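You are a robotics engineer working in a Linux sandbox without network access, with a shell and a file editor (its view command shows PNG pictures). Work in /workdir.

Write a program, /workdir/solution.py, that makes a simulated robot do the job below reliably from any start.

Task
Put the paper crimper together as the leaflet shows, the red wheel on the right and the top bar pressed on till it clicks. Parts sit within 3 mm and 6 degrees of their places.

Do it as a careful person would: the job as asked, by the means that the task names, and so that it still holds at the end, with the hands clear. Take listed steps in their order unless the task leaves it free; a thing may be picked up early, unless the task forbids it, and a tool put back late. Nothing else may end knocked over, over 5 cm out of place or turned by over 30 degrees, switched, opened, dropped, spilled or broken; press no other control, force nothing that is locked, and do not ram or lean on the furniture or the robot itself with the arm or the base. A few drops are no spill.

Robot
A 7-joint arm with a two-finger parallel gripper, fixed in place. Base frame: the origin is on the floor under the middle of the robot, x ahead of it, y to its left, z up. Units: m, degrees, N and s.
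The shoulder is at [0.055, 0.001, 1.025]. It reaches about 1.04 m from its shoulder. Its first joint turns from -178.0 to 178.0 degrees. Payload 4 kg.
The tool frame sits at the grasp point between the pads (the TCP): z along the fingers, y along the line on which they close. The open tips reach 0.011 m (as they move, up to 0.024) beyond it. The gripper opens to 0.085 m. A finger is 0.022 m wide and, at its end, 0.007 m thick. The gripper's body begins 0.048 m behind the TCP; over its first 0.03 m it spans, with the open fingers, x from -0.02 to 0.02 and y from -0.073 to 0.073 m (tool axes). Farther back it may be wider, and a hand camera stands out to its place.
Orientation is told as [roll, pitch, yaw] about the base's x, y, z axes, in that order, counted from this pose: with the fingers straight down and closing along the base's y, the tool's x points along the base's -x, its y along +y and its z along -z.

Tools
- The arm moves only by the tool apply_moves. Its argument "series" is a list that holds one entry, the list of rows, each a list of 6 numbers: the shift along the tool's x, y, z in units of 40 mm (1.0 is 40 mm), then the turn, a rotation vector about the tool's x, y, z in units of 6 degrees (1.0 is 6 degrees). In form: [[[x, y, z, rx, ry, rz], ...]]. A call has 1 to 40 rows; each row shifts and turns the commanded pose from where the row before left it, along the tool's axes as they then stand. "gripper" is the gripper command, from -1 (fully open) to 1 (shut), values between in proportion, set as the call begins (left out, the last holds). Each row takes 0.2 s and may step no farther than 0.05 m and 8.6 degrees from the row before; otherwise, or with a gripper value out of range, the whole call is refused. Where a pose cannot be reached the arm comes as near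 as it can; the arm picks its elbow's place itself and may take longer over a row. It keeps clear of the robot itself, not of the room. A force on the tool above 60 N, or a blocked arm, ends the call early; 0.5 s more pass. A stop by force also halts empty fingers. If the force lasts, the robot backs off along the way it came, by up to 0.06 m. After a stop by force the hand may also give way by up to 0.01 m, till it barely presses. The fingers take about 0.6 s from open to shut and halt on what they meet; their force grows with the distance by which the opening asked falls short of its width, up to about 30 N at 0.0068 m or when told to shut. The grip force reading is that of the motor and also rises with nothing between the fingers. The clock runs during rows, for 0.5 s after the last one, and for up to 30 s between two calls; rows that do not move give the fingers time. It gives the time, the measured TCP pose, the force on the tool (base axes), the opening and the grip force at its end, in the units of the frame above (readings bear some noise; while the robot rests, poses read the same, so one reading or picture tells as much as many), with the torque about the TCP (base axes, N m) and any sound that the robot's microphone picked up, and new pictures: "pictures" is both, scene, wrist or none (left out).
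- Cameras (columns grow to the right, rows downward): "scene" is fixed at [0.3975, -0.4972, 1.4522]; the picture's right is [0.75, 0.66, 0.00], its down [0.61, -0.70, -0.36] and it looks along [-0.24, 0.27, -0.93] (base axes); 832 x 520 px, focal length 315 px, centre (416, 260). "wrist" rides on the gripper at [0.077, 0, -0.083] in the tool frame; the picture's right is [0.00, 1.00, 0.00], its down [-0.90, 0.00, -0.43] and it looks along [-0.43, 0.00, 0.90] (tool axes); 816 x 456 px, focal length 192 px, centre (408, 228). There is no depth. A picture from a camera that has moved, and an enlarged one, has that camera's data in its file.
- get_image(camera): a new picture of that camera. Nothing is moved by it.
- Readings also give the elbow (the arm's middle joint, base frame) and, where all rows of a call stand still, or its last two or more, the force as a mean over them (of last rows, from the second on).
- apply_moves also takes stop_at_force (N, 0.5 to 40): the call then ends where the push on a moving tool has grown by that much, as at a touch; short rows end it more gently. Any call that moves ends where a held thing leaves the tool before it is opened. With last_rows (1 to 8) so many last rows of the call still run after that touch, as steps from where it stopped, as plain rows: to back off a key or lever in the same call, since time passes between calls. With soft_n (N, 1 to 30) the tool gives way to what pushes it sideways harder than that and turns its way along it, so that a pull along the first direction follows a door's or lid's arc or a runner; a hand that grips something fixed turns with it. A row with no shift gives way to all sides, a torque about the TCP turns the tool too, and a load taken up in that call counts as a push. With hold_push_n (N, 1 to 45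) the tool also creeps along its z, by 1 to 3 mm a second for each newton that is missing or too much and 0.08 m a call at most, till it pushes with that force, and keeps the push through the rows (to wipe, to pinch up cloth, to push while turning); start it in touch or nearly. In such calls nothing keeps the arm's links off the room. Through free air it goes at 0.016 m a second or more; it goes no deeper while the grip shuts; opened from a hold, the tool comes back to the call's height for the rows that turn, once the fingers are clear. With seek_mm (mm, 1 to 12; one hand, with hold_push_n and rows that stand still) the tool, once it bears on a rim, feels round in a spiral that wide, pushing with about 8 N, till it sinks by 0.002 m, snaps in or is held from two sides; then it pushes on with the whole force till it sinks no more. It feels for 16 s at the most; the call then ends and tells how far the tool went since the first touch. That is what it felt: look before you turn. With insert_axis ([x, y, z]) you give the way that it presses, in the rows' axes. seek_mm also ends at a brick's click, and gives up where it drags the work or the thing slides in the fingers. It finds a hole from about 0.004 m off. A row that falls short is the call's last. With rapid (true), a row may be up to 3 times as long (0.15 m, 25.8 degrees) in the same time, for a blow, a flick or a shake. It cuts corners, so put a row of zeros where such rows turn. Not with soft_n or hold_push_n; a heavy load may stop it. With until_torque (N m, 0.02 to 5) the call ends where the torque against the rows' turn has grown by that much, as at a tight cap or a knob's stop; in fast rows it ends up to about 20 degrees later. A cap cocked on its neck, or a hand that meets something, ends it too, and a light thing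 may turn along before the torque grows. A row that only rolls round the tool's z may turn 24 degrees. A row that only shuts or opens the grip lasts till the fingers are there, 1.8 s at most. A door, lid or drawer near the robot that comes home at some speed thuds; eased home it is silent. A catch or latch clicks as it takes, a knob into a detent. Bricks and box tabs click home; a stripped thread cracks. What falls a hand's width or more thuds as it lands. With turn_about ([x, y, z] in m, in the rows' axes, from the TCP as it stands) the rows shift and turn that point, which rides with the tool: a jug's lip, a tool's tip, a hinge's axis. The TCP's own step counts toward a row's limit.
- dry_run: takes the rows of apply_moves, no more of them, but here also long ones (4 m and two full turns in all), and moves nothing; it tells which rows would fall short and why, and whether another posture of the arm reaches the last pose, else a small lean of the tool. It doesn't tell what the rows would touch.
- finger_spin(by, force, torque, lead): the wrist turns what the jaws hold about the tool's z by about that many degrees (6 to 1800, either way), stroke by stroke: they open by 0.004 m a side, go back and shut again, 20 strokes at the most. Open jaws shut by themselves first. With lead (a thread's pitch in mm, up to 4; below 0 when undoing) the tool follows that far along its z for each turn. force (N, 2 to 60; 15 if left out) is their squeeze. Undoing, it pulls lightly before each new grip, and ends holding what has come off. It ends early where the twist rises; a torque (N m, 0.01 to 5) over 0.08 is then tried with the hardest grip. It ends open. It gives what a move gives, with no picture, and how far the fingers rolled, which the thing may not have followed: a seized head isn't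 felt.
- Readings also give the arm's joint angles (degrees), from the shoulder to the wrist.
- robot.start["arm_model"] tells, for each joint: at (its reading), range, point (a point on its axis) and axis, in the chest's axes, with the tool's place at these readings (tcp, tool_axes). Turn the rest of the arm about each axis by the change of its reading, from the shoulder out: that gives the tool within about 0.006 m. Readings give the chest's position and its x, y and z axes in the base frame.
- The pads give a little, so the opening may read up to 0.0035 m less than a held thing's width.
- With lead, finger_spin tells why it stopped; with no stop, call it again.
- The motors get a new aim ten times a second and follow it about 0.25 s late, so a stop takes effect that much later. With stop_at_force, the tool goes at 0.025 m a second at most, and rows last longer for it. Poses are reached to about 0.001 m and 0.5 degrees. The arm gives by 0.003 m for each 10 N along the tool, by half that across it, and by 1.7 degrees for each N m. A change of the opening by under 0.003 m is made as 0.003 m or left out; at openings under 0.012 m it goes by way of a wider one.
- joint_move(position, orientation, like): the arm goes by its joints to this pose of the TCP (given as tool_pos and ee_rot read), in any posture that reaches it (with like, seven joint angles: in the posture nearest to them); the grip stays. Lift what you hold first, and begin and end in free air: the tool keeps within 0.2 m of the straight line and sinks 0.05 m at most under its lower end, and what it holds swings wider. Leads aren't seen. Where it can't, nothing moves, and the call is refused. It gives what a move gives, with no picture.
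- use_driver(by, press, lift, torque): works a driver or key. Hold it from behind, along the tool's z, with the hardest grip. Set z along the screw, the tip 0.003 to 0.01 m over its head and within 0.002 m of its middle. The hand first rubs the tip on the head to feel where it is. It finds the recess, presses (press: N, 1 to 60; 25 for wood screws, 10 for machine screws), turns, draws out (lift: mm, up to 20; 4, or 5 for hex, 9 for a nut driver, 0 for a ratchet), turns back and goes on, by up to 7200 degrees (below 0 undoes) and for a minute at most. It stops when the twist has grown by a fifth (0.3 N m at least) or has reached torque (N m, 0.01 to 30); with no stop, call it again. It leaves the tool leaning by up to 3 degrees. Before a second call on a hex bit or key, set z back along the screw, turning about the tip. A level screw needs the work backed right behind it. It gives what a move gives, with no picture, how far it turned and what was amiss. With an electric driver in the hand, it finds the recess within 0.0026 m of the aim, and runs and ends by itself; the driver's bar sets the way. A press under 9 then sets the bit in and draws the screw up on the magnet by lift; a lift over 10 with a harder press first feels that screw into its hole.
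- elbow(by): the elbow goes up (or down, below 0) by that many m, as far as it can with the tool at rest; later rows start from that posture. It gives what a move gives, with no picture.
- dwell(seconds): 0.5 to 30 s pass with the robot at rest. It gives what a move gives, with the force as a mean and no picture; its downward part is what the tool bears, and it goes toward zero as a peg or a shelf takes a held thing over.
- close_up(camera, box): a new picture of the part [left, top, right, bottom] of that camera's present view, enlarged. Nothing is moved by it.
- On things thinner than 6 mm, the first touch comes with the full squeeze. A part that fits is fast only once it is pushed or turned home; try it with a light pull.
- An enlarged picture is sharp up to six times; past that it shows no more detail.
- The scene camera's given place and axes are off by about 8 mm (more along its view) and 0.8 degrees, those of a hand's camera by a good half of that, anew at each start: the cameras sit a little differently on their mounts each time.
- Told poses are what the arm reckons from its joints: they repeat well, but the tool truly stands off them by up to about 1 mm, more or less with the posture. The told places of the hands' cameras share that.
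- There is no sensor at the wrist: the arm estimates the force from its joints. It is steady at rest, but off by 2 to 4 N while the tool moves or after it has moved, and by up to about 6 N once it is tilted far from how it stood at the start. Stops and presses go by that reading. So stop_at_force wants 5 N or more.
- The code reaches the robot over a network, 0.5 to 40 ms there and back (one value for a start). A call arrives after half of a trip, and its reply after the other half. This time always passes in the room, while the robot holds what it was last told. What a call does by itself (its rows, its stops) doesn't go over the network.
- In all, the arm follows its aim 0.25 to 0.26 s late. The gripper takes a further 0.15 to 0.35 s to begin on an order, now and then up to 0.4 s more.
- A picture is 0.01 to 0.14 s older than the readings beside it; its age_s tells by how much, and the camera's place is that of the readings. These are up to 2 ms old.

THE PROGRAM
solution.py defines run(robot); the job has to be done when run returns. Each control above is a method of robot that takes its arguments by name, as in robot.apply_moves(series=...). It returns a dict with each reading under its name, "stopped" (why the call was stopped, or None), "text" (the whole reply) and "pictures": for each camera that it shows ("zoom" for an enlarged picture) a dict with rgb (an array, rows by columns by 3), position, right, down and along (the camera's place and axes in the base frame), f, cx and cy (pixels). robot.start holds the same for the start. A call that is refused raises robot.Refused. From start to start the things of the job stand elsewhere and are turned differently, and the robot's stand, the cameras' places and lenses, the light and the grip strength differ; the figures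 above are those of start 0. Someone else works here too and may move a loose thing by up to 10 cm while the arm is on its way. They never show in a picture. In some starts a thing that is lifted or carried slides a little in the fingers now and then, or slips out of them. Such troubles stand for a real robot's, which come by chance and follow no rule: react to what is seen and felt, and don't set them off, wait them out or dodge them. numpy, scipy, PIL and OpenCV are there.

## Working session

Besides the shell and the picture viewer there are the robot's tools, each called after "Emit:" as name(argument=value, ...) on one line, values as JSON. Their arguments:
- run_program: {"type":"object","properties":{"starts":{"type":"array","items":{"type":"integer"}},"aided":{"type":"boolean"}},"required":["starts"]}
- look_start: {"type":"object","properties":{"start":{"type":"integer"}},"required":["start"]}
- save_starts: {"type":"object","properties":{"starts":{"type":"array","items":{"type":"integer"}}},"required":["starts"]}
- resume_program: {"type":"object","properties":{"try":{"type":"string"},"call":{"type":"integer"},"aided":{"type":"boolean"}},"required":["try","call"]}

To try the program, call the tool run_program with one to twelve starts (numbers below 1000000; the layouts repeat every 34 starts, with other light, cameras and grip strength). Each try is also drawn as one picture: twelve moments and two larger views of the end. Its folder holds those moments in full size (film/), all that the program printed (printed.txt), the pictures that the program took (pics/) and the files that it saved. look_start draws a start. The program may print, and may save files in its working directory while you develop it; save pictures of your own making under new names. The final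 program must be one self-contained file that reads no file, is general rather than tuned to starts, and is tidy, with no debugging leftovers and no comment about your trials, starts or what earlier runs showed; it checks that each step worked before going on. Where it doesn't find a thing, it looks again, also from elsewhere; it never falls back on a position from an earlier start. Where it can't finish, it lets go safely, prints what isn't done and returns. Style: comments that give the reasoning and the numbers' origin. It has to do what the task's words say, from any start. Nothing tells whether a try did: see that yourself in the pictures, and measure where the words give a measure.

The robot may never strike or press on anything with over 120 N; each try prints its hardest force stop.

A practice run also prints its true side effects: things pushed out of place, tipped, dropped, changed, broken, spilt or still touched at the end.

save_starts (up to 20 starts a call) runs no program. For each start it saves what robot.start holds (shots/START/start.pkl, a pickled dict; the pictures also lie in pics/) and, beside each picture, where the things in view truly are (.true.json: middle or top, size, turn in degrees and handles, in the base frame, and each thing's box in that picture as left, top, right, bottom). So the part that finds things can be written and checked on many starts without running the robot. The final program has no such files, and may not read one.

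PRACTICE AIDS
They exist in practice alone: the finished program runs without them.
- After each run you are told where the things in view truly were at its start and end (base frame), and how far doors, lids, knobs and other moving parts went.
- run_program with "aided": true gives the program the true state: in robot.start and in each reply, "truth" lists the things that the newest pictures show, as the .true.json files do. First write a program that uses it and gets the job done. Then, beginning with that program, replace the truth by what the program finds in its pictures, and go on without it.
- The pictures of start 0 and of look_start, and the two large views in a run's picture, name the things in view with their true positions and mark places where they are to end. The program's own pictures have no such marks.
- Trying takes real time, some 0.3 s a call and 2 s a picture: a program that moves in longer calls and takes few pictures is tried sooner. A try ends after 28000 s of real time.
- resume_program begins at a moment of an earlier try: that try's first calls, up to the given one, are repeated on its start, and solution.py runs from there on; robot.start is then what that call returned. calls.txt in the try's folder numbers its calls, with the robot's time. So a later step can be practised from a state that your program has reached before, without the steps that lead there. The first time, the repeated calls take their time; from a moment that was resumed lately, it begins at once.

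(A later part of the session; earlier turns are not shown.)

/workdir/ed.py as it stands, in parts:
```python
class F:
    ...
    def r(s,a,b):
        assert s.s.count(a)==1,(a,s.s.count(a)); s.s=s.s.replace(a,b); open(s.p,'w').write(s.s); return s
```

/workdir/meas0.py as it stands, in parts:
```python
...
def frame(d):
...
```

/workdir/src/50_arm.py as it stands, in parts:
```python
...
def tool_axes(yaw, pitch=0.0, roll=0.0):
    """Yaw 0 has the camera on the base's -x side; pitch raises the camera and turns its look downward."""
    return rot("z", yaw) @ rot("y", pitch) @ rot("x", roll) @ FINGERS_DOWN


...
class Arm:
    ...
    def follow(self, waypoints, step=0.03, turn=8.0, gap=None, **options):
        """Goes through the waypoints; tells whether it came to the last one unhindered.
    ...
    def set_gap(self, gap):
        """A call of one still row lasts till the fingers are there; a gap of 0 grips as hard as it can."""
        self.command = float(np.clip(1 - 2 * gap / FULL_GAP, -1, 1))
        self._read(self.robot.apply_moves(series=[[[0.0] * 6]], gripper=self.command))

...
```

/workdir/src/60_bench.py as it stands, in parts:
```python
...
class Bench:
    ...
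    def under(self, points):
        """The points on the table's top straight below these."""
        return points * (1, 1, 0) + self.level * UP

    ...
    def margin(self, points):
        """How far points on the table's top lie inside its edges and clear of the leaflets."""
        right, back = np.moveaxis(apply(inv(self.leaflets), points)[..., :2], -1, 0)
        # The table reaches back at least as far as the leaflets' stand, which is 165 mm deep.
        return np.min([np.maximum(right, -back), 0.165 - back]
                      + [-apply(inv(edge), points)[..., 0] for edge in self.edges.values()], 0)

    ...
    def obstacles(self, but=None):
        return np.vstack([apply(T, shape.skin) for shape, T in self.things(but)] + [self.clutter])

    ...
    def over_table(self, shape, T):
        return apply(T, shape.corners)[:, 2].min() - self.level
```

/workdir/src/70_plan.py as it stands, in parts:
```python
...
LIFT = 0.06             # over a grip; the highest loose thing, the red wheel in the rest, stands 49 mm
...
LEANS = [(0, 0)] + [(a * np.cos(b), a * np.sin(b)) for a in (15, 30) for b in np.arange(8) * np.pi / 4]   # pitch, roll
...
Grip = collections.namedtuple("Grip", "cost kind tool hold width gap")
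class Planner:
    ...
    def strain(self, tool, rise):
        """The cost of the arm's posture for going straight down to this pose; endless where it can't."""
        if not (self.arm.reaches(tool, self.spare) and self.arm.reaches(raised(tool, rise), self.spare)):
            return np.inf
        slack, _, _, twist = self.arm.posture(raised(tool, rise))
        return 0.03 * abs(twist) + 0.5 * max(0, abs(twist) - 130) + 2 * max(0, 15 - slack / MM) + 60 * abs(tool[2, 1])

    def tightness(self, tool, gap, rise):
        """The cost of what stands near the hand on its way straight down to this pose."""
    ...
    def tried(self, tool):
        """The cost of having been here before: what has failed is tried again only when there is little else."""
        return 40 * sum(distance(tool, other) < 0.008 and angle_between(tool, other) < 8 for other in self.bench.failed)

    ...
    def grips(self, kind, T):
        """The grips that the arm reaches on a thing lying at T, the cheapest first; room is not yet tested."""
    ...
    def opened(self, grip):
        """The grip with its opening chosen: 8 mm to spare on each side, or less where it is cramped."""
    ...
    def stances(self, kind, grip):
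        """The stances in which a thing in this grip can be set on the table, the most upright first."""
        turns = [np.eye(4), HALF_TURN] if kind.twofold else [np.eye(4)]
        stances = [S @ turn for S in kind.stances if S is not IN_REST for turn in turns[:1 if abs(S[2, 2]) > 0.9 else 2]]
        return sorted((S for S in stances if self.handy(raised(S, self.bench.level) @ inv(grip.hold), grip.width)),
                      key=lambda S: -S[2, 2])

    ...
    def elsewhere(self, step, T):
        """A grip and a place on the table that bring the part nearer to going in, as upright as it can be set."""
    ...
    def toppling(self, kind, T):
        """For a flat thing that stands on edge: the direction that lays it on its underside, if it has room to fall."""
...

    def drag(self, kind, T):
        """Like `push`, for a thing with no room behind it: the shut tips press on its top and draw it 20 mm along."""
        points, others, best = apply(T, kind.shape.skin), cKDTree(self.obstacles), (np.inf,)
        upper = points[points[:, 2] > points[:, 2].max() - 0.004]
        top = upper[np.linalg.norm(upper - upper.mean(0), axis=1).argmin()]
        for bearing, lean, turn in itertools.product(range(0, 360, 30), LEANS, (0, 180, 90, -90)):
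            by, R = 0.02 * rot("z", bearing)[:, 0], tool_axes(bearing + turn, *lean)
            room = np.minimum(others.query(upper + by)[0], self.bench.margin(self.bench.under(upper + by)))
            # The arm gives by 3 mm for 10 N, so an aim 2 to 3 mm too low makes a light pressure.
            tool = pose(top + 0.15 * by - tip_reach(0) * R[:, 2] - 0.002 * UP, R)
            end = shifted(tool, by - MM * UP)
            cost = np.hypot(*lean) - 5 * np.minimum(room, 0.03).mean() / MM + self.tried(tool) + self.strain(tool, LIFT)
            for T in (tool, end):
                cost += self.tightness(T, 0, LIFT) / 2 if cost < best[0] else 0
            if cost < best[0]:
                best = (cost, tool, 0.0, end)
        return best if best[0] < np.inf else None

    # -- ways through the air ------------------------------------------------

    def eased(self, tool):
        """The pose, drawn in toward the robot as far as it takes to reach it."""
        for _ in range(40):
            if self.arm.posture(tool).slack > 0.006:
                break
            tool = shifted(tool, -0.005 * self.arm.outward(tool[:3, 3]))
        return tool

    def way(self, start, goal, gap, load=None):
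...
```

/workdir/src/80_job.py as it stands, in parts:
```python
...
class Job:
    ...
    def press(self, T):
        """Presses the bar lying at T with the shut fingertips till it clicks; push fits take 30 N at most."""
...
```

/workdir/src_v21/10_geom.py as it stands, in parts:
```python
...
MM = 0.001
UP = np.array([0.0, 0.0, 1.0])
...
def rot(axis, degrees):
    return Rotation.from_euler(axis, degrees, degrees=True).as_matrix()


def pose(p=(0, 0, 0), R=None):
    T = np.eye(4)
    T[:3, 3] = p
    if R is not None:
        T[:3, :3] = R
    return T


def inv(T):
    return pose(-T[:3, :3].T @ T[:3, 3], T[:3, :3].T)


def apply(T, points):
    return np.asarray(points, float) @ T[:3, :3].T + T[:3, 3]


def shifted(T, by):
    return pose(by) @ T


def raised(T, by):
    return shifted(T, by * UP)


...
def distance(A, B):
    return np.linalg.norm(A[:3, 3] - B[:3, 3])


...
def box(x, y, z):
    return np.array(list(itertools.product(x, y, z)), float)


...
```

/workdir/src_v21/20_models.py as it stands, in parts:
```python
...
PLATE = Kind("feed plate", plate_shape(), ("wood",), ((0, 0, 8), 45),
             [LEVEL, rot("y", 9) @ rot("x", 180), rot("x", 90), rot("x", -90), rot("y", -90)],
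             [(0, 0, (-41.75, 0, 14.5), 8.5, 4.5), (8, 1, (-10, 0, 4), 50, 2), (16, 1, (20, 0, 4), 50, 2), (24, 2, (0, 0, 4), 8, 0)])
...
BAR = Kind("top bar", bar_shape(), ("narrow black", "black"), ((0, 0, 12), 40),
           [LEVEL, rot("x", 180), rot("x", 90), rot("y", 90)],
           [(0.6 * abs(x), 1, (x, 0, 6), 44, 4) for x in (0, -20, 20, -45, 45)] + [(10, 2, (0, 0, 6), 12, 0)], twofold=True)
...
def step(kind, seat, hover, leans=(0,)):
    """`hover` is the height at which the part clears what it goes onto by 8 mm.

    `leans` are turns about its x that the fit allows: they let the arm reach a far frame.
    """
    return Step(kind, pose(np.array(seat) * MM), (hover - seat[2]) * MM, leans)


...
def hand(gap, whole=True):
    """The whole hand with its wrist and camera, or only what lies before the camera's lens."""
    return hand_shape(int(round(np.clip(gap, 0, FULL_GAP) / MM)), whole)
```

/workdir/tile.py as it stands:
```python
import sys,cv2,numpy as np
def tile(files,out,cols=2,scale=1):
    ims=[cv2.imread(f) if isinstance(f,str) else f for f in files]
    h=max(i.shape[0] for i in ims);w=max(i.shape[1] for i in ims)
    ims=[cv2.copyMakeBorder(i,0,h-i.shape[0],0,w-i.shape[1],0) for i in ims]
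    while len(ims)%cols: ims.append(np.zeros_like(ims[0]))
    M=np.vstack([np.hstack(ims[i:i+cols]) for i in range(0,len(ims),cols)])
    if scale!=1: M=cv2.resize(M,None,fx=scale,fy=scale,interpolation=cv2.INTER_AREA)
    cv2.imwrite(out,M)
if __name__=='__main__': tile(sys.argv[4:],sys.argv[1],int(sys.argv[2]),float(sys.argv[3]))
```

```bash
cd /workdir && cat lg.sh; sh lg.sh 023_start9 | tail -90
```

```text
# usage: lg.sh run [pattern]
cut -c1-${W:-190} runs/$1/log.txt | grep -v "  move True\|  move None\|force on the tool changed" | grep -E "${2:-.}"
[276s c119] PUT [-100.0 -140.0 9.4|0.0 90.0 0.0] short 1.1
[279s c119] ASIDE bearing block [-100.0 -140.0 9.4|0.0 90.0 0.0]
[279s c120] TAKE bearing block [-100.0 -140.0 9.4|0.0 90.0 0.0] cost 57 pitch -45 w 0.02 gap 0.036
[283s c120] refind bearing block e1.00 c0.94 s1.00 [-99.7 -139.6 9.4|179.6 90.0 179.5] d35
[286s c121] refind bearing block e0.99 c0.72 s1.00 [-99.6 -139.2 9.0|-178.1 90.0 -178.3] d36
[294s c121] hold e0.97 c0.42 s0.97 [-99.7 -140.2 32.3|0.6 1.1 -0.1] nom e0.97 max e0.97 slid [0.7 0.3 0. ] [ 0.4  1.2 -0.1] d37
[295s c121] hold e0.96 c0.41 s0.96 [-100.5 -140.2 20.1|0.3 0.2 -0.1] nom e0.96 max e0.96 slid [ 0.1  0.1 -0.2] [ 0.1 -0.   0. ] d38
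[298s c121] PUT [-100.0 -140.0 0.0|0.0 0.0 0.0] short 1.3
[301s c121] TAKE bearing block [-100.0 -140.0 0.0|0.0 0.0 0.0] cost 25 pitch 10 w 0.0187 gap 0.035
[306s c122] refind bearing block e0.96 c0.76 s1.00 [-100.3 -139.5 0.6|0.0 -0.0 -0.3] d39
[309s c122] refind bearing block e0.97 c0.94 s1.00 [-100.3 -139.3 1.1|0.0 -0.0 -0.3] d40
[315s c122] DROP bearing block [-29.9 -65.2 108.0|-0.1 -0.0 -0.2]
[317s c122] SETBACK forced
[325s c133] stock rolle[-211.5 -80.5 -0.0|0.0 -0.0 -152.0] feed [236.9 -94.6 -0.4|-0.0 -0.0 39.4] top b[129.1 -37.8 -0.1|-0.0 0.0 86.8] ['d41', 'd42'] [243.1 42.3 -0.0|0.0 0.0 -3.0] {-90: 19
[350s c169] IDENT bearing block [-30.1 -69.1 30.0|-0.0 -0.0 45.1] e0.79 c0.70 s1.00 [-29.6 -66.2 8.2|0.3 -0.2 179.8] ['d43', 'd44', 'd45']
[350s c169] TAKE bearing block [-29.6 -66.2 8.2|0.3 -0.2 179.8] cost 42 pitch 10 w 0.0187 gap 0.035
[384s c169] refind bearing block e0.96 c0.84 s0.92 [-29.8 -65.3 9.2|0.3 -0.2 179.8] d46
[387s c170] refind bearing block e0.93 c0.96 s0.74 [-29.5 -65.4 9.0|0.3 -0.2 179.6] d47
[393s c170] hold e0.93 c0.90 s0.95 [57.0 -0.3 107.2|-0.3 0.3 179.9] nom e0.93 max e0.93 slid [-0.3  0.5 -1.2] [-0.2  0.3 -0.1] d48
[394s c170] hold e0.92 c0.92 s0.94 [56.2 0.3 96.3|-0.3 -0.2 180.0] nom e0.92 max e0.92 slid [-0.4  0.3 -0.4] [-0.1 -0.  -0.1] d49
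[398s c170] PUT [55.9 0.2 63.1|0.0 -0.0 -180.0] short 0.1
[400s c170] seated True e0.94 c0.85 s0.76 [55.0 0.5 63.8|-0.4 -1.1 179.6] d50
[400s c170] TAKE feed plate [236.9 -94.6 -0.4|-0.0 -0.0 39.4] cost 27 pitch 0 w 0.0085 gap 0.025
[403s c171] refind feed plate e0.91 c0.99 s1.00 [236.9 -94.6 -0.8|0.0 -0.0 39.3] d51
[407s c171] refind feed plate e0.93 c0.98 s0.85 [236.5 -94.6 -0.6|-0.0 -0.0 39.3] d52
[414s c171] DROP feed plate [-0.4 -47.3 120.6|0.0 0.3 0.2]
[416s c171] SETBACK forced
[423s c179] stock rolle[-214.6 -77.4 -0.2|0.0 0.0 -152.3] feed [-46.0 -98.2 0.1|0.0 -0.0 -55.5] top b[128.9 -37.5 -0.2|-0.0 0.0 86.8] ['d53', 'd54'] [246.1 42.1 -0.0|0.0 0.0 -3.0] {-90: 199,
[443s c234] IDENT feed plate [-46.0 -98.2 30.0|-0.0 -0.0 45.1] e0.85 c0.97 s1.00 [-47.1 -95.2 6.8|10.1 4.2 -55.4] ['d55', 'd56', 'd57']
[443s c235] TAKE feed plate [-47.1 -95.2 6.8|10.1 4.2 -55.4] cost 42 pitch 10 w 0.0085 gap 0.025
[480s c235] refind feed plate e0.93 c0.99 s0.98 [-47.0 -95.6 6.3|10.1 4.2 -55.4] d58
[484s c235] refind feed plate e0.74 c0.99 s0.86 [-46.7 -95.8 6.4|10.1 4.2 -55.4] d59
[491s c236] hold e0.89 c0.91 s0.91 [0.8 -48.4 66.2|-0.3 -0.4 -0.2] nom e0.89 max e0.89 slid [0.4 0.  0.5] [-0.4 -0.5 -0. ] d60
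[492s c236] hold e0.89 c0.94 s0.86 [0.2 -48.4 53.4|-0.2 -0.3 -0.2] nom e0.89 max e0.89 slid [ 0.2 -0.5 -0.2] [-0.2 -0.  -0. ] d61
[495s c236] PUT [-0.2 -47.7 37.9|-0.0 0.0 0.0] short -1.6
[498s c236] seated True e0.88 c0.96 s0.96 [0.1 -47.9 36.8|-0.1 0.1 -0.0] d62
[498s c236] TAKE top bar [128.9 -37.5 -0.2|-0.0 0.0 86.8] cost 23 pitch 0 w 0.044 gap 0.06
[501s c237] refind top bar e0.84 c0.98 s1.00 [128.7 -36.8 -0.3|-0.0 -0.0 86.7] d63
[505s c237] refind top bar e0.81 c0.98 s1.00 [128.6 -36.7 -0.1|-0.0 0.0 86.7] d64
[512s c237] DROP top bar [75.2 -11.6 121.6|0.6 -0.9 47.2]
[514s c237] SETBACK forced
[522s c242] stock rolle[-214.5 -77.5 -0.2|0.0 0.0 -152.3] top b[133.5 -115.5 -0.3|0.0 0.0 -155.6] ['d65', 'd66'] [243.1 42.3 -0.0|0.0 0.0 -3.0] {-90: 199, 0: 445}
[538s c247] IDENT top bar [133.5 -115.5 30.0|-0.0 -0.0 45.1] e0.95 c0.99 s1.00 [133.1 -114.7 12.0|180.0 -0.0 -155.6] ['d67', 'd68', 'd69']
[538s c247] ASIDE top bar [133.1 -114.7 12.0|180.0 -0.0 -155.6]
[538s c249] TAKE top bar [133.1 -114.7 12.0|180.0 -0.0 -155.6] cost 59 pitch -45 w 0.044 gap 0.06
[549s c249] refind top bar e0.83 c0.99 s1.00 [133.0 -115.2 11.4|180.0 0.0 -155.5] d70
[552s c250] refind top bar e0.89 c0.95 s1.00 [133.0 -115.5 11.5|180.0 0.0 -155.7] d71
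[562s c250] hold e0.90 c0.71 s0.98 [150.5 -80.1 100.6|134.2 -89.5 76.0] nom e0.90 max e0.90 slid [ 0.1 -0.1  0.7] [ 0.  -0.2 -0.1] d72
[564s c250] hold e0.95 c0.74 s1.00 [149.8 -80.2 88.4|-161.1 -89.8 11.3] nom e0.95 max e0.95 slid [-0.2  0.1 -0.1] [ 0. -0. -0.] d73
[567s c250] PUT [150.0 -80.0 68.0|-150.0 -90.0 0.0] short 0.0
[570s c250] ASIDE top bar [150.0 -80.0 68.0|-150.0 -90.0 0.0]
[570s c255] ROUGH (6, '[155.4 -77.4 96.6|0.0 -0.0 -59.9]', np.float64(0.0121), '[155.7 -82.0 96.6|180.0 0.0 75.0]')
[570s c255] PUSH (16, '[170.7 -68.6 152.5|180.0 -15.0 30.0]', np.float64(0.008000001191571056), '[146.5 -82.6 152.5|180.0 -15.0 30.0]')
[577s c256] refind top bar None d74
[577s c256] SETBACK the part is gone
[587s c261] stock rolle[-214.5 -77.5 -0.2|0.0 0.0 -152.2] top b[192.8 -24.4 0.2|-0.0 -0.0 69.4] ['d75', 'd76'] [261.3 48.7 -0.0|0.0 0.0 -2.2] {-90: 199, 0: 445}
[608s c266] IDENT top bar [192.8 -24.4 30.0|-0.0 -0.0 45.1] e0.77 c0.98 s1.00 [193.9 -24.2 11.6|180.0 -0.0 70.4] ['d77', 'd78', 'd79']
[608s c266] ASIDE top bar [193.9 -24.2 11.6|180.0 -0.0 70.4]
[608s c267] TAKE top bar [193.9 -24.2 11.6|180.0 -0.0 70.4] cost 14 pitch 10 w 0.044 gap 0.06
[619s c267] refind top bar e0.87 c0.98 s1.00 [194.0 -23.7 11.9|180.0 -0.0 70.4] d80
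[623s c267] refind top bar e0.87 c0.98 s1.00 [194.0 -23.8 12.0|180.0 -0.0 70.4] d81
[630s c267] hold e0.88 c0.93 s0.95 [199.1 -59.6 42.2|179.6 0.4 0.3] nom e0.88 max e0.88 slid [-0.3 -0.3  1.1] [-0.1 -0.2 -0. ] d82
[631s c268] hold e0.88 c0.93 s0.95 [200.0 -59.0 32.4|-179.7 0.1 0.3] nom e0.88 max e0.88 slid [ 0.3 -0.  -0.2] [ 0.1 -0.2  0. ] d83
[634s c268] PUT [200.0 -60.0 12.0|180.0 0.0 0.0] short -0.4
[637s c268] ASIDE top bar [200.0 -60.0 12.0|180.0 0.0 0.0]
[637s c269] TAKE top bar [200.0 -60.0 12.0|180.0 0.0 0.0] cost 61 pitch 45 w 0.044 gap 0.06
[644s c269] refind top bar e0.94 c0.97 s1.00 [198.7 -59.1 12.2|-180.0 0.0 -0.1] d84
[648s c269] refind top bar e0.89 c0.98 s0.81 [198.8 -59.0 12.1|-180.0 0.0 -0.1] d85
[658s c269] hold e0.94 c0.89 s0.76 [200.4 -60.1 100.4|99.8 89.8 129.8] nom e0.94 max e0.94 slid [-0.  -0.2  0.5] [-0.1 -0.2  0. ] d86
[660s c270] hold e0.98 c0.90 s0.74 [200.5 -60.6 88.0|81.1 89.9 111.1] nom e0.98 max e0.98 slid [-0.1 -0.3 -0. ] [-0.  -0.1 -0. ] d87
[663s c270] PUT [200.0 -60.0 68.0|-30.0 90.0 0.0] short -0.1
[666s c270] ASIDE top bar [200.0 -60.0 68.0|-30.0 90.0 0.0]
[666s c273] ROUGH (16, '[207.4 -60.9 96.0|0.0 10.0 -59.9]', np.float64(0.0121), '[204.6 -65.9 96.0|180.0 -10.0 75.0]')
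[666s c274] PUSH (16, '[218.5 -48.8 152.5|180.0 -15.0 30.0]', np.float64(0.008000001191571083), '[194.3 -62.8 152.5|180.0 -15.0 30.0]')
[676s c274] refind top bar e0.91 c0.99 s0.64 [199.7 -58.5 68.5|174.7 90.0 -155.7] d88
[690s c278] stock rolle[-214.7 -77.6 -0.1|0.0 0.0 -152.3] top b[138.9 -94.0 0.1|0.0 0.0 -150.2] ['d89', 'd90'] [243.3 49.5 -0.0|0.0 0.0 -2.2] {-90: 199, 0: 445}
[713s c283] IDENT top bar [138.9 -94.0 30.0|-0.0 -0.0 45.1] e0.91 c0.99 s1.00 [138.9 -93.7 -0.0|0.0 0.0 -150.3] ['d91', 'd92', 'd93']
[713s c284] TAKE top bar [138.9 -93.7 -0.0|0.0 0.0 -150.3] cost 11 pitch 0 w 0.044 gap 0.06
[726s c284] refind top bar e0.82 c0.99 s1.00 [139.0 -93.7 0.1|0.0 -0.0 -150.4] d94
[730s c284] refind top bar e0.87 c0.91 s1.00 [139.4 -93.6 0.1|0.0 -0.0 -150.3] d95
[736s c284] hold e0.85 c0.95 s0.96 [0.4 0.7 121.6|-2.7 -0.5 179.9] nom e0.85 max e0.85 slid [-0.4 -0.3 -0. ] [ 0.  -0.2 -0. ] d96
[738s c290] hold e0.80 c0.95 s0.96 [0.2 0.6 110.4|-2.7 0.0 179.9] nom e0.80 max e0.80 slid [ 0.3  0.1 -0.1] [ 0. -0.  0.] d97
[746s c290] PUT [0.4 0.2 88.5|-2.5 0.0 -179.9] short 3.1
[748s c290] seated True e0.81 c0.99 s1.00 [0.5 0.2 89.1|-2.1 -0.2 -180.0] d98
[767s c290] INSPECT red-wheeled roller True e0.72 c0.82 s0.33 [-0.3 0.7 33.6|6.2 0.9 0.2] d99
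[767s c291] INSPECT plain roller False e0.64 c0.78 s0.40 [0.2 -1.8 55.7|-6.0 -0.3 -179.8] d100
[767s c291] INSPECT feed plate True e0.89 c0.97 s1.00 [-0.5 -48.0 37.5|0.1 0.3 0.2] d101
[767s c291] INSPECT top bar True e0.84 c0.91 s0.95 [-0.2 -0.3 88.2|-0.7 0.2 180.0] d102
[777s c291] INSPECT plain roller True e0.65 c0.85 s0.38 [1.0 -1.7 58.1|-6.0 -0.9 179.0] d103
[777s c291] END ['thud', 'thud', 'snap']
```

```bash
cd /workdir && ls runs | tail -20; ls runs/023_start2 | head -80; cat t24.py; cat dev.py
```

```text
021_start40
021_start41
021_start42
021_start43
021_start44
021_start45
022_start0
022_start1
022_start2
022_start3
022_start4
022_start5
022_start6
022_start7
023_start0
023_start2
023_start4
023_start5
023_start7
023_start9
calls.txt
d01_stock.jpg
d02_stock.jpg
d03_refind.jpg
d04_refind.jpg
d05_hold.jpg
d06_hold.jpg
d07_seated.jpg
d08_refind.jpg
d09_refind.jpg
d10_hold.jpg
d11_hold.jpg
d12_seated.jpg
d13_refind.jpg
d14_refind.jpg
d15_stock.jpg
d16_stock.jpg
d17_ident.jpg
d18_ident.jpg
d19_ident.jpg
d20_ident.jpg
d21_ident.jpg
d22_ident.jpg
d23_refind.jpg
d24_refind.jpg
d25_hold.jpg
d26_hold.jpg
d27_seated.jpg
d28_stock.jpg
d29_stock.jpg
d30_ident.jpg
d31_ident.jpg
d32_ident.jpg
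d33_stock.jpg
d34_stock.jpg
d35_ident.jpg
d36_ident.jpg
d37_ident.jpg
d38_ident.jpg
d39_ident.jpg
d40_ident.jpg
film
film.png
k02_stock.pkl
k03_refind.pkl
k04_refind.pkl
k05_hold.pkl
k06_hold.pkl
k07_seated.pkl
k08_refind.pkl
k09_refind.pkl
k10_hold.pkl
k11_hold.pkl
k12_seated.pkl
k13_refind.pkl
k14_refind.pkl
k16_stock.pkl
k19_ident.pkl
k22_ident.pkl
k23_refind.pkl
k24_refind.pkl
k25_hold.pkl
k26_hold.pkl
k27_seated.pkl
k29_stock.pkl
k32_ident.pkl
k34_stock.pkl
k37_ident.pkl
k40_ident.pkl
log.txt
pics
printed.txt
solution.py
exec(open('t13.py').read().split("if __name__")[0])
for f in sys.argv[1:]:
    s=int(f.split('start')[1].split('/')[0]);d=load(f);j=mkjob(s,f);b=j.bench;kind=d['kind']
    t0=time.time();r=b.identify(kind,d['v'],d['near'],d['seat'])
    if r is None: print(f,None);continue
    T=r.pose;b.replace(kind,None,T);t1=time.time();p=Planner(j.arm,b,T);step=STEPS[len(b.fitted)]
    fi=Planner(j.arm,b,T,5).fishing(kind,T);pu=p.push(kind,T)
    print(f[5:],np.round(r[1:4],2),rel(b,T),'in' if p.straight_in(step,T) else 'aside' if p.elsewhere(step,T) else '-','push',pu and round(pu[0]),'fish',fi and (round(fi[0]),rel(b,fi[1].tool@pose(R=FINGERS_DOWN)),round(fi[1].width,3),round(fi[1].gap,3)),'drag',(lambda g:g and (round(g[0]),rel(b,g[1]@pose(R=FINGERS_DOWN)),rel(b,g[3])))(Planner(j.arm,b,T,5).drag(kind,T)),f'{t1-t0:.0f}s {time.time()-t1:.0f}s',flush=True)
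import glob,pickle,json,time,sys
for f in sorted(glob.glob('/workdir/src/[1-8]*.py')): exec(open(f).read())
from tile import tile
np.set_printoptions(precision=3,suppress=True,linewidth=200)
def draw(v,items,up=1,blockers=()):
    im=np.ascontiguousarray(np.clip(v.rgb[:,:,::-1],0,255).astype(np.uint8))
    if up!=1: im=cv2.resize(im,None,fx=up,fy=up,interpolation=cv2.INTER_CUBIC)
    for S,T in items:
        i,at,n=v.edges_of(S,T,blockers)
        for u in at:
            u=np.round((u+0.5)*up-0.5).astype(int)
            if 0<=u[0]<im.shape[1] and 0<=u[1]<im.shape[0]: im[u[1],u[0]]=(255,0,255)
    return im
def truth(s):
    out={}
    for f in glob.glob(f'/workdir/shots/{s%34}/pics/*.true.json'):
        for t in json.load(open(f))['things']: out[(t['name'],tuple(t['centre']))]=t
    return list(out.values())
BYNAME={k.name:k for k in KINDS}
def load(f):
    d=pickle.load(open(f,'rb'));b=Bench(d['frame']);b.white=d['white'];b.edges=d['edges'];b.clutter=d['clutter']
    if 'leaflets' in d: b.leaflets=d['leaflets']
    else:
        b.edges={k:pose(a,rot('z',heading(o))) for k,(a,o) in b.edges.items()};b.leaflets=b.edges.pop(90)@pose((0,-.45,0),rot('z',-90))
    b.loose={BYNAME[k]:v for k,v in d['loose'].items()};b.fitted=[(BYNAME[k],T) for k,T in d['fitted']]
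    vs=[]
    for q,m,t,g in d['views']:
        q=dict(q);q['rgb']=cv2.imdecode(q['png'],1);v=View(q,m,t,g);v.raw=q['rgb'];vs.append(v)
    d['bench']=b;d['v']=vs
    if 'kind' in d: d['kind']=BYNAME[d['kind']]
    if 'grip' in d: d['grip']=Grip(*d['grip'])._replace(kind=d['kind']) if len(d['grip'])==6 else Grip(d['grip'][0],d['kind'],*d['grip'][1:])
    return d
def rel(b,T):
    D=inv(b.frame)@T
    return '[%.1f %.1f %.1f|%.1f %.1f %.1f]'%(*(D[:3,3]*1000),*Rotation.from_matrix(D[:3,:3]).as_euler('xyz',degrees=True))
import warnings;warnings.filterwarnings('ignore')
```

```bash
cd /workdir && grep -n "" runs/023_start9/log.txt | awk -F'[][s]' '{t=$2+0; if (t>=556 && t<=580) print}' | cut -c1-220; cat runs/023_start9/printed.txt | tail -5; grep -n "thud" runs/023_start9/log.txt | cut -c1-200
```

```text
252:[556s c250]   move True [121.3 -120.0 85.1|0.2 -44.9 24.2] gap 44.0 F [-2.8, 4.3, -3.2] j [40 49 -4 96 79 43 52]   
253:[562s c250]   move True [138.7 -87.0 113.3|0.4 44.9 -149.6] gap 44.0 F [-3.0, 2.4, -2.9] j [  54   49   23   92   54   24 -104]   
254:[562s c250] hold e0.90 c0.71 s0.98 [150.5 -80.1 100.6|134.2 -89.5 76.0] nom e0.90 max e0.90 slid [ 0.1 -0.1  0.7] [ 0.  -0.2 -0.1] d72
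255:[564s c250]   move True [138.1 -87.0 101.3|-0.2 45.1 -150.0] gap 44.0 F [-4.2, 0.7, -1.2] j [  55   50   25   93   55   22 -106]   
256:[564s c250] hold e0.95 c0.74 s1.00 [149.8 -80.2 88.4|-161.1 -89.8 11.3] nom e0.95 max e0.95 slid [-0.2  0.1 -0.1] [ 0. -0. -0.] d73
257:[565s c250]   move True [138.0 -86.8 98.3|-0.3 45.1 -150.0] gap 44.0 F [-4.0, 1.3, -1.3] j [  55   51   26   93   55   21 -107]   
258:[567s c250]   move False [138.8 -87.0 80.8|0.1 45.5 -149.8] gap 44.0 F [-3.6, 0.9, 0.4] j [  57   54   28   93   55   19 -109] stopped in row 8: the force on the tool changed by as much a  
259:[567s c250] PUT [150.0 -80.0 68.0|-150.0 -90.0 0.0] short 0.0
260:[568s c250]   move None [138.8 -87.0 80.8|0.1 45.5 -149.8] gap 52.2 F [-3.1, 1.2, -0.5] j [  57   54   28   93   55   19 -109]   
261:[570s c250]   move True [138.7 -86.9 140.4|0.1 45.5 -149.8] gap 52.2 F [-3.3, 0.9, -2.8] j [  54   46   23   92   52   26 -100]   
262:[570s c250] ASIDE top bar [150.0 -80.0 68.0|-150.0 -90.0 0.0]
263:[570s c255] ROUGH (6, '[155.4 -77.4 96.6|0.0 -0.0 -59.9]', np.float64(0.0121), '[155.7 -82.0 96.6|180.0 0.0 75.0]')
264:[570s c255] PUSH (16, '[170.7 -68.6 152.5|180.0 -15.0 30.0]', np.float64(0.008000001191571056), '[146.5 -82.6 152.5|180.0 -15.0 30.0]')
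265:[577s c255]   move True [170.5 -68.4 212.3|-0.1 15.2 -150.1] gap 42.5 F [-0.7, 1.5, -4.8] j [ 22  50 -13  48  21  72 -49]   
266:[577s c256] refind top bar None d74
267:[577s c256] SETBACK the part is gone
268:[579s c256]   move True [170.4 -68.4 212.2|-0.1 15.2 -150.1] gap 42.5 F [-0.8, 1.5, -4.7] j [ 22  50 -13  48  21  72 -49]   
The crimper is put together, and the top bar has clicked.
aside(top b) x6; me down round the part; DROPbea x2; forced x4; id(beari 1.0) x2; id(beari -0.0); aside(beari) x2; DROPfee; id(feed  1.0); DROPtop; id(top b -1.0) x2; push x2; the part is gone; id(top b 1.0) ['thud', 'thud', 'snap']
150:[316s c122]   move None [-30.0 -69.0 144.5|0.1 9.9 -90.2] gap 28.9 F [-2.9, 2.6, 0.1] j [34 47 -8 67  6 56  2]  thud 
269:[582s c256]   move True [-129.9 -109.8 260.3|0.1 10.1 -90.0] gap 85.1 F [0.0, 0.2, -0.2] j [ 33  38 -31  67  22  70 -17]  thud 
361:[777s c291] END ['thud', 'thud', 'snap']
```

```bash
cd /workdir && python tile.py v/a.jpg 3 0.6 runs/023_start9/d73_hold.jpg runs/023_start9/d74_refind.jpg runs/023_start9/d88_refind.jpg runs/023_start2/d30_ident.jpg runs/023_start2/d31_ident.jpg runs/023_start2/d32_ident.jpg; sh lg.sh 023_start2 | tail -22; sh lg.sh 023_start5 | tail -16
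```

```text
[232s c103] seated True e0.98 c0.90 s0.77 [-56.6 0.4 63.4|-0.1 -0.1 179.9] d27
[232s c103] ASIDE bearing block [-27.4 -24.5 18.0|50.2 -86.1 137.0]
[232s c141] ROUGH None
[232s c141] PUSH None
[232s c145] DRAG None
[232s c145] SETBACK there is no way to take the bearing block
[269s c156] stock rolle[-191.7 -3.4 -0.3|-0.0 -0.0 173.0] feed [222.8 -102.2 -0.2|0.0 -0.0 57.1] beari[-16.6 -19.9 0.0|-0.0 -0.0 171.6] top b[209.1 16.1 -0.2|-0.0 0.0 -173.9] ['d28', 'd29'] 
[302s c195] IDENT bearing block [-16.6 -19.9 30.0|0.0 -0.0 45.0] e0.64 c0.94 s0.97 [-27.8 -24.3 17.5|132.2 89.4 139.8] ['d30', 'd31', 'd32']
[302s c196] ASIDE bearing block [-27.8 -24.3 17.5|132.2 89.4 139.8]
[302s c226] ROUGH None
[302s c228] PUSH None
[302s c232] DRAG None
[302s c232] SETBACK there is no way to take the bearing block
[342s c243] stock rolle[-191.6 -3.4 -0.4|-0.0 0.0 172.9] feed [222.4 -102.3 -0.2|0.0 -0.0 57.1] top b[209.1 16.1 -0.3|-0.0 0.0 -174.0] ['d33', 'd34'] [234.0 71.0 0.0|0.0 0.0 0.0] {-90: 199, 
[377s c283] IDENT bearing block [-36.8 -24.4 30.0|0.0 -0.0 45.0] None ['d35', 'd36', 'd37']
[433s c323] IDENT bearing block [-4.9 -24.7 30.0|0.0 -0.0 45.0] e0.64 c0.94 s0.97 [-27.8 -24.4 17.9|-95.4 88.4 -87.8] ['d38', 'd39', 'd40']
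[433s c324] ASIDE bearing block [-27.8 -24.4 17.9|-95.4 88.4 -87.8]
[433s c358] ROUGH None
[433s c361] PUSH None
[433s c365] DRAG None
[433s c365] SETBACK there is no way to take the bearing block
[464s c365] END []
[317s c189] SETBACK there is no way to take the bearing block
[357s c201] stock rolle[-213.1 -79.0 -0.3|-0.0 -0.0 172.8] feed [69.2 -121.6 -0.5|0.0 0.0 2.1] top b[244.8 -99.8 0.2|-0.0 -0.0 170.4] ['d39', 'd40'] [237.2 52.8 0.0|0.0 0.0 -1.5] {-90: 200, 
[389s c244] IDENT bearing block [18.2 -27.2 30.0|0.0 0.0 44.7] e0.73 c0.93 s0.98 [-7.8 -13.9 19.4|90.5 0.5 36.2] ['d41', 'd42', 'd43']
[389s c244] ASIDE bearing block [-7.8 -13.9 19.4|90.5 0.5 36.2]
[389s c272] ROUGH None
[389s c280] PUSH None
[389s c282] DRAG None
[389s c282] SETBACK there is no way to take the bearing block
[438s c301] stock rolle[-213.0 -79.2 -0.2|-0.0 -0.0 172.8] feed [70.0 -122.7 -0.4|0.0 0.0 1.4] top b[244.7 -99.4 -0.0|-0.0 -0.0 170.6] ['d44', 'd45'] [237.2 50.8 0.0|0.0 0.0 -1.5] {-90: 200,
[473s c340] IDENT bearing block [18.2 -27.2 30.0|0.0 0.0 44.7] e0.79 c0.89 s0.98 [-7.8 -13.6 19.1|-90.5 0.4 -143.6] ['d46', 'd47', 'd48']
[473s c341] ASIDE bearing block [-7.8 -13.6 19.1|-90.5 0.4 -143.6]
[473s c364] ROUGH None
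[473s c370] PUSH None
[473s c372] DRAG None
[473s c372] SETBACK there is no way to take the bearing block
[504s c372] END ['thud']
```

View /workdir/v/a.jpg

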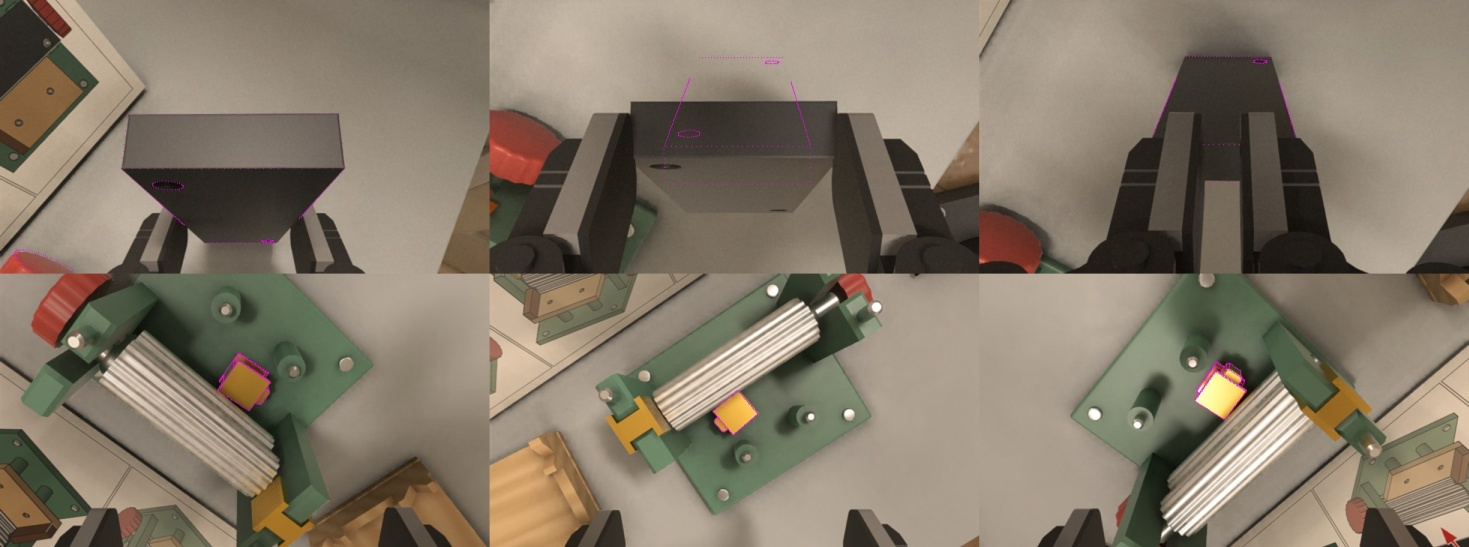

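```bash
cd /workdir && cat ed.py mkd.sh && python - <<'EOF'
from ed import F
f=F('70')
s=open('src/70_plan.py').read()
old=s[s.index('    def drag(self, kind, T):'):s.index('    # -- ways through the air')]
new='''    def drag(self, kind, T):
        """Like `push`, for a thing with no room behind it: the shut tips press on its top and draw it along."""
        points, tips = apply(T, kind.shape.skin), hand(0).corners
        top = points[points[:, 2] > points[:, 2].max() - 0.003].mean(0)
        tall = cKDTree(self.obstacles[self.obstacles[:, 2] > points[:, 2].min() + 0.003, :2])
        ways, lengths = [], np.arange(0, 0.061, 0.004)
        for bearing in range(0, 360, 15):
            # It turns as it brushes past things, so its middle needs no more room than half a block's width.
            line = top + np.outer(lengths, rot("z", bearing)[:, 0])
            room = np.minimum(tall.query(line[:, :2])[0], self.bench.margin(self.bench.under(line)))
            gain = np.minimum(room, 0.03) - room[0] - 0.05 * lengths
            gain[np.minimum.accumulate(room) < min(room[0], 0.012) - MM] = 0
            if gain.max() > 0.002:
                ways.append((gain.max(), line[gain.argmax()] - top))
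        presses, best = [], (np.inf,)
        for yaw, lean, off in itertools.product(range(0, 360, 30), LEANS, box(*[(0, -5, 5)] * 2, [0]) * MM):
            R = self.bench.frame[:3, :3] @ tool_axes(yaw, *lean)
            lowest = (tips @ R.T)[tips @ R[2] < (tips @ R[2]).min() + MM].mean(0)
            tool = pose(top + off - lowest, R)
            presses.append((np.hypot(*lean) + 3 * np.linalg.norm(off) / MM + self.tried(tool) + self.strain(tool, LIFT), tool))
        for cost, tool in sorted(presses, key=lambda press: press[0]):
            cost += self.tightness(tool, 0, LIFT) if cost < best[0] + 50 else np.inf
            for gain, by in ways if cost < np.inf else ():
                if cost - 4 * gain / MM < best[0] and all(self.room(shifted(tool, s * by), 0) > MM for s in (1, 0.75, 0.5, 0.25)):
                    best = (cost - 4 * gain / MM, tool, 0.0, shifted(tool, by))
        return best if best[0] < np.inf else None

'''
f.r(old,new)
EOF
export OMP_NUM_THREADS=1; (python t24.py runs/023_start2/k32_ident.pkl & python t24.py runs/023_start5/k43_ident.pkl; wait)
```

```text
class F:
    def __init__(s,n): import glob; s.p=glob.glob(f'/workdir/src/{n}*')[0]; s.s=open(s.p).read()
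    def r(s,a,b):
        assert s.s.count(a)==1,(a,s.s.count(a)); s.s=s.s.replace(a,b); open(s.p,'w').write(s.s); return s
cd /workdir; cat src/[1-8]*.py src/x_debug.py src/y_drop.py > solution.py; echo "_STEPS=($1,)" >> solution.py; python -m py_compile solution.py
023_start5/k43_ident.pkl [0.73 0.93 0.98] [-7.8 -13.9 19.4|90.5 0.5 36.2] - push None fish None drag (-6, '[1.1 -33.0 52.7|0.0 0.0 180.0]', '[0.8 -85.0 52.7|180.0 0.0 -0.0]') 41s 37s
023_start2/k32_ident.pkl [0.64 0.94 0.97] [-27.8 -24.3 17.5|132.2 89.4 139.8] - push None fish None drag (54, '[-12.8 -30.0 51.2|-15.0 0.0 -120.0]', '[1.0 -38.1 51.2|-165.0 0.0 60.0]') 40s 45s
```

```bash
cd /workdir && python - <<'EOF'
from ed import F
f=F('70')
f.r('''            tool = pose(top + off - lowest, R)
''','''            # The arm gives by 3 mm for 10 N, so an aim that much too low makes a light pressure.
            tool = pose(top + off - lowest - 0.003 * UP, R)
''')
f.r('''        """For a flat thing that stands on edge: the direction that lays it on its underside, if it has room to fall."""
        if kind not in (PLATE, BAR) or abs(T[2, 2]) > 0.3:
''','''        """For a flat thing on its long edge: the direction that tips it onto its underside, if there is room."""
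        if kind not in (PLATE, BAR) or abs(T[2, 1]) < 0.95:
''')
f=F('80')
f.r('''        """Opens by 4 mm a side and rises straight up."""
        arm, grip, self.held = self.arm, self.held, None
        arm.set_gap(grip.width + 8 * MM)
''','''        """Opens by 4 mm a side and rises straight up, at least till the part is out from between the fingers."""
        arm, grip, self.held = self.arm, self.held, None
        top = apply(arm.tool @ grip.hold, grip.kind.shape.corners)[:, 2].max()
        rise = max(rise, top + 0.01 - apply(arm.tool, hand(grip.width).corners)[:, 2].min())
        arm.set_gap(grip.width + 8 * MM)
''')
f.r('''        if distance(arm.aim, behind) < 0.004:
            arm.follow([end], step=0.005, stop_at_force=12)
''','''        if distance(arm.aim, behind) < 0.005:
            arm.follow([behind, end], step=0.005, stop_at_force=16)
''')
EOF
cat t14.py; export OMP_NUM_THREADS=1; (timeout 500 python t14.py 1 5 25 0.5 > mc_a.txt 2>&1 & timeout 500 python t14.py 2 4 25 0.5 > mc_b.txt 2>&1; wait); cut -c1-200 mc_a.txt | tail -30; cut -c1-200 mc_b.txt | tail -30
```

```text
exec(open('t13.py').read().split("if __name__")[0])
rng=np.random.default_rng(int(sys.argv[1]));ki=int(sys.argv[2]);N=int(sys.argv[3])
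res=collections.Counter()
for n in range(N):
    s=int(rng.choice([0,1,2,3,4,5,6,7,8,9,11]));j=mkjob(s);b=j.bench
    step=STEPS[ki];kind=step.kind
    for st in STEPS[:ki]:
        b.loose[st.kind]=b.loose[st.kind][1:];b.fitted.append((st.kind,b.frame@st.seat))
    T0=b.loose[kind][0];b.replace(kind,T0,None)
    while True:
        S=[S for S in kind.stances if S is not IN_REST];si=rng.integers(len(S));S=S[si]
        c=T0[:3,3]*(1,1,0)+b.level*UP if rng.random()<float(sys.argv[4]) else b.frame[:3,3]
        T=pose(c+np.r_[rng.uniform(-.11,.11,2),0],rot('z',rng.uniform(0,360)))@S
        q=apply(inv(b.frame)@T,kind.shape.skin)
        if kind is BLOCK and np.all((abs(q[:,0])<70)&(q[:,1]<.044)&(q[:,1]>-.082)&(abs(q[:,0])<.07)): T=raised(T,0.0082)
        pts=apply(T,kind.shape.skin)
        if b.margin(pts*(1,1,0)+b.level*UP).min()>0.002 and all(sh.clearance(apply(inv(U),pts),0.003)>0.0001 for sh,U in b.things()) and kind.shape.clearance(apply(inv(T),b.obstacles()),.003)>0: break
    b.replace(kind,None,T);o=[];t0=time.time();first=rel(b,T)
    for _ in range(6):
        p=Planner(j.arm,b,T)
        if p.straight_in(step,T): o.append('in');break
        plan=p.elsewhere(step,T) if p.toppling(kind,T) is None else None
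        if plan: o.append('aside');U=plan[1]
        else:
            plan=p.push(kind,T);fi=Planner(j.arm,b,T,5).fishing(kind,T)
            if not (plan and not (fi and fi[0]+(-40 if kind is BLOCK else 40)<plan[0])):
                o.append('rough' if fi else 'FAIL');break
            plan=plan[1:]
            o.append('push');d=(plan[2]-plan[0])[:3,3];U=shifted(T,d-0.004*unit(d));d=p.toppling(kind,T)
            if d is not None:
                o[-1]='topple';foot=b.under(T[:3,3]);R=Rotation.from_rotvec(np.pi/2*np.cross(UP,d)).as_matrix();U=pose(foot-R@foot,R)@T
        b.replace(kind,T,U);T=U
    res[(int(si),' '.join(o))]+=1
    if o[-1]!='in' or time.time()-t0>40: print(s,si,first,o,rel(b,T),f'{time.time()-t0:.0f}s',flush=True)
print(kind.name,sorted(res.items()))
5 1 [318.2 -94.4 12.0|180.0 0.0 -140.3] ['aside', 'push', 'rough'] [215.0 -117.3 12.0|180.0 0.0 180.0] 65s
5 3 [340.2 -100.2 68.0|-74.4 90.0 0.0] ['push', 'push', 'rough'] [234.0 -131.8 68.0|-74.4 90.0 0.0] 130s
11 3 [260.1 37.3 68.0|102.9 90.0 0.0] ['push', 'rough'] [202.1 21.9 68.0|102.9 90.0 0.0] 100s
7 3 [207.0 -67.9 68.0|-92.7 90.0 0.0] ['rough'] [207.0 -67.9 68.0|-92.7 90.0 0.0] 31s
11 3 [167.5 -29.8 68.0|-50.9 90.0 0.0] ['rough'] [167.5 -29.8 68.0|-50.9 90.0 0.0] 34s
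7 1 [302.3 -33.6 12.0|180.0 0.0 154.2] ['push', 'rough'] [267.3 -94.2 12.0|180.0 0.0 154.2] 34s
9 1 [349.1 -109.4 15.1|180.0 9.0 -98.9] ['aside', 'aside', 'aside', 'aside', 'aside', 'aside'] [275.0 -100.0 15.1|180.0 9.0 180.0] 50s
7 1 [270.9 -104.5 15.1|180.0 9.0 8.1] ['aside', 'aside', 'aside', 'aside', 'aside', 'aside'] [300.0 -100.0 15.1|180.0 9.0 180.0] 42s
6 1 [216.2 -96.0 15.1|180.0 9.0 22.4] ['aside', 'aside', 'aside', 'aside', 'aside', 'aside'] [225.0 -100.0 15.1|180.0 9.0 180.0] 45s
4 1 [287.5 -118.5 15.1|180.0 9.0 65.7] ['aside', 'aside', 'aside', 'aside', 'aside', 'aside'] [300.0 -120.0 15.1|180.0 9.0 180.0] 47s
5 4 [-21.8 -131.5 46.0|120.6 -90.0 0.0] ['rough'] [-21.8 -131.5 46.0|120.6 -90.0 0.0] 20s
0 4 [-4.4 -143.7 46.0|-3.7 -90.0 0.0] ['rough'] [-4.4 -143.7 46.0|-3.7 -90.0 0.0] 20s
9 4 [273.3 -93.8 46.0|-154.2 -90.0 0.0] ['push', 'rough'] [259.2 -108.0 46.0|-154.2 -90.0 0.0] 37s
0 4 [130.0 -148.4 46.0|69.6 -90.0 0.0] ['push', 'rough'] [135.1 -129.1 46.0|69.6 -90.0 0.0] 42s
2 4 [179.0 -166.4 46.0|-100.0 -90.0 0.0] ['push', 'rough'] [181.6 -156.8 46.0|-100.0 -90.0 0.0] 42s
8 4 [115.5 36.3 46.0|-99.4 -90.0 0.0] ['rough'] [115.5 36.3 46.0|-99.4 -90.0 0.0] 7s
9 4 [303.0 -115.9 46.0|23.4 -90.0 0.0] ['push', 'rough'] [296.0 -123.0 46.0|23.4 -90.0 0.0] 42s
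```

```bash
cd /workdir && python - <<'EOF'
from ed import F
f=F('70')
f.r('''        """For a flat thing on its long edge: the direction that tips it onto its underside, if there is room."""
        if kind not in (PLATE, BAR) or abs(T[2, 1]) < 0.95:
''','''        """For a flat thing that stands on edge: the direction that tips it onto its underside, if there is room."""
        if kind not in (PLATE, BAR) or abs(T[2, 2]) > 0.3:
''')
f.r('''        return self.toppling(step.kind, T) is not None or any(self.opened(grip).cost < np.inf for grip in self.grips(step.kind, T)
                   if any(S[2, 2] > T[2, 2] + 0.5 for S in self.stances(step.kind, grip)))
''','''        return any(self.opened(grip).cost < np.inf for grip in self.grips(step.kind, T)
                   if any(S[2, 2] > T[2, 2] + 0.5 for S in self.stances(step.kind, grip)))
''')
f.r('''                # The tips swing farthest out when shut, and must clear the table then.
                rise = max(0, 1.5 * MM - self.bench.over_table(hand(width * MM), tool))
                tool = raised(tool, rise)
                if rise < 0.008:
                    found.append(Grip(cost + abs(pitch) + 2 * rise / MM + self.tried(tool) + self.strain(tool, LIFT),
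                                      kind, tool, inv(tool) @ T, width * MM, None))
''','''                # The tips swing farthest out when shut. They must clear the table then, also with the thing upright.
                shut, back = hand(width * MM), 0.0
                if z @ T[:3, 2] < -0.55 and not kind.rolls:
                    back = max(0, 1.5 * MM - apply(inv(T) @ tool, shut.corners)[:, 2].min())
                tool = shifted(tool, back * T[:3, 2])
                rise = max(0, 1.5 * MM - self.bench.over_table(shut, tool))
                tool = raised(tool, rise)
                if back + rise < 0.008:
                    penalty = abs(pitch) + 2 * (back + rise) / MM + self.tried(tool) + self.strain(tool, LIFT)
                    found.append(Grip(cost + penalty, kind, tool, inv(tool) @ T, width * MM, None))
''')
f=F('80')
f.r('''        plan = planner.elsewhere(step, T) if planner.toppling(kind, T) is None else None
''','''        # From its long edge, a nudge lays a flat part down; grips would have to stand it on end first.
        nudge = abs(T[2, 1]) > 0.95 and planner.toppling(kind, T) is not None
        plan = None if nudge else planner.elsewhere(step, T)
''')
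EOF
sed -i 's/if p.toppling(kind,T) is None else None/if not (abs(T[2,1])>.95 and p.toppling(kind,T) is not None) else None/' t14.py
export OMP_NUM_THREADS=1; (timeout 560 python t14.py 1 5 25 0.5 > mc_a.txt 2>&1 & timeout 560 python t14.py 2 4 25 0.5 > mc_b.txt 2>&1; wait); cut -c1-400 mc_a.txt | tail -30; cut -c1-400 mc_b.txt | tail -30
```

```text
1 2 [-104.5 -5.1 22.0|90.0 0.0 -69.0] ['push', 'rough'] [-114.5 -22.4 22.0|90.0 0.0 -69.0] 16s
top bar [((0, 'in'), 4), ((1, 'aside aside in'), 2), ((1, 'aside in'), 1), ((1, 'push aside in'), 2), ((2, 'push rough'), 1), ((2, 'topple in'), 4), ((3, 'aside in'), 7), ((3, 'in'), 4)]
9 1 [349.1 -109.4 15.1|180.0 9.0 -98.9] ['aside', 'aside', 'aside', 'aside', 'aside', 'aside'] [275.0 -100.0 15.1|180.0 9.0 180.0] 51s
2 2 [254.5 -14.4 25.0|90.0 0.0 -9.4] ['push', 'rough'] [176.4 -59.3 25.0|90.0 0.0 -9.4] 45s
1 2 [14.1 -105.4 25.0|90.0 0.0 -4.6] ['push', 'rough'] [14.1 -125.4 25.0|90.0 0.0 -4.6] 40s
1 3 [-100.4 -145.4 25.0|-90.0 0.0 80.8] ['push', 'rough'] [-120.4 -110.8 25.0|-90.0 0.0 80.8] 15s
4 3 [227.0 -124.6 25.0|-90.0 0.0 12.5] ['rough'] [227.0 -124.6 25.0|-90.0 0.0 12.5] 13s
feed plate [((0, 'aside in'), 1), ((0, 'in'), 1), ((1, 'aside aside aside aside aside aside'), 1), ((1, 'aside aside aside in'), 3), ((1, 'aside aside in'), 1), ((2, 'push rough'), 2), ((2, 'topple in'), 3), ((3, 'push aside aside in'), 1), ((3, 'push rough'), 1), ((3, 'push topple in'), 1), ((3, 'rough'), 1), ((3, 'topple in'), 2), ((4, 'aside aside in'), 4), ((4, 'aside in'), 3)]
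```

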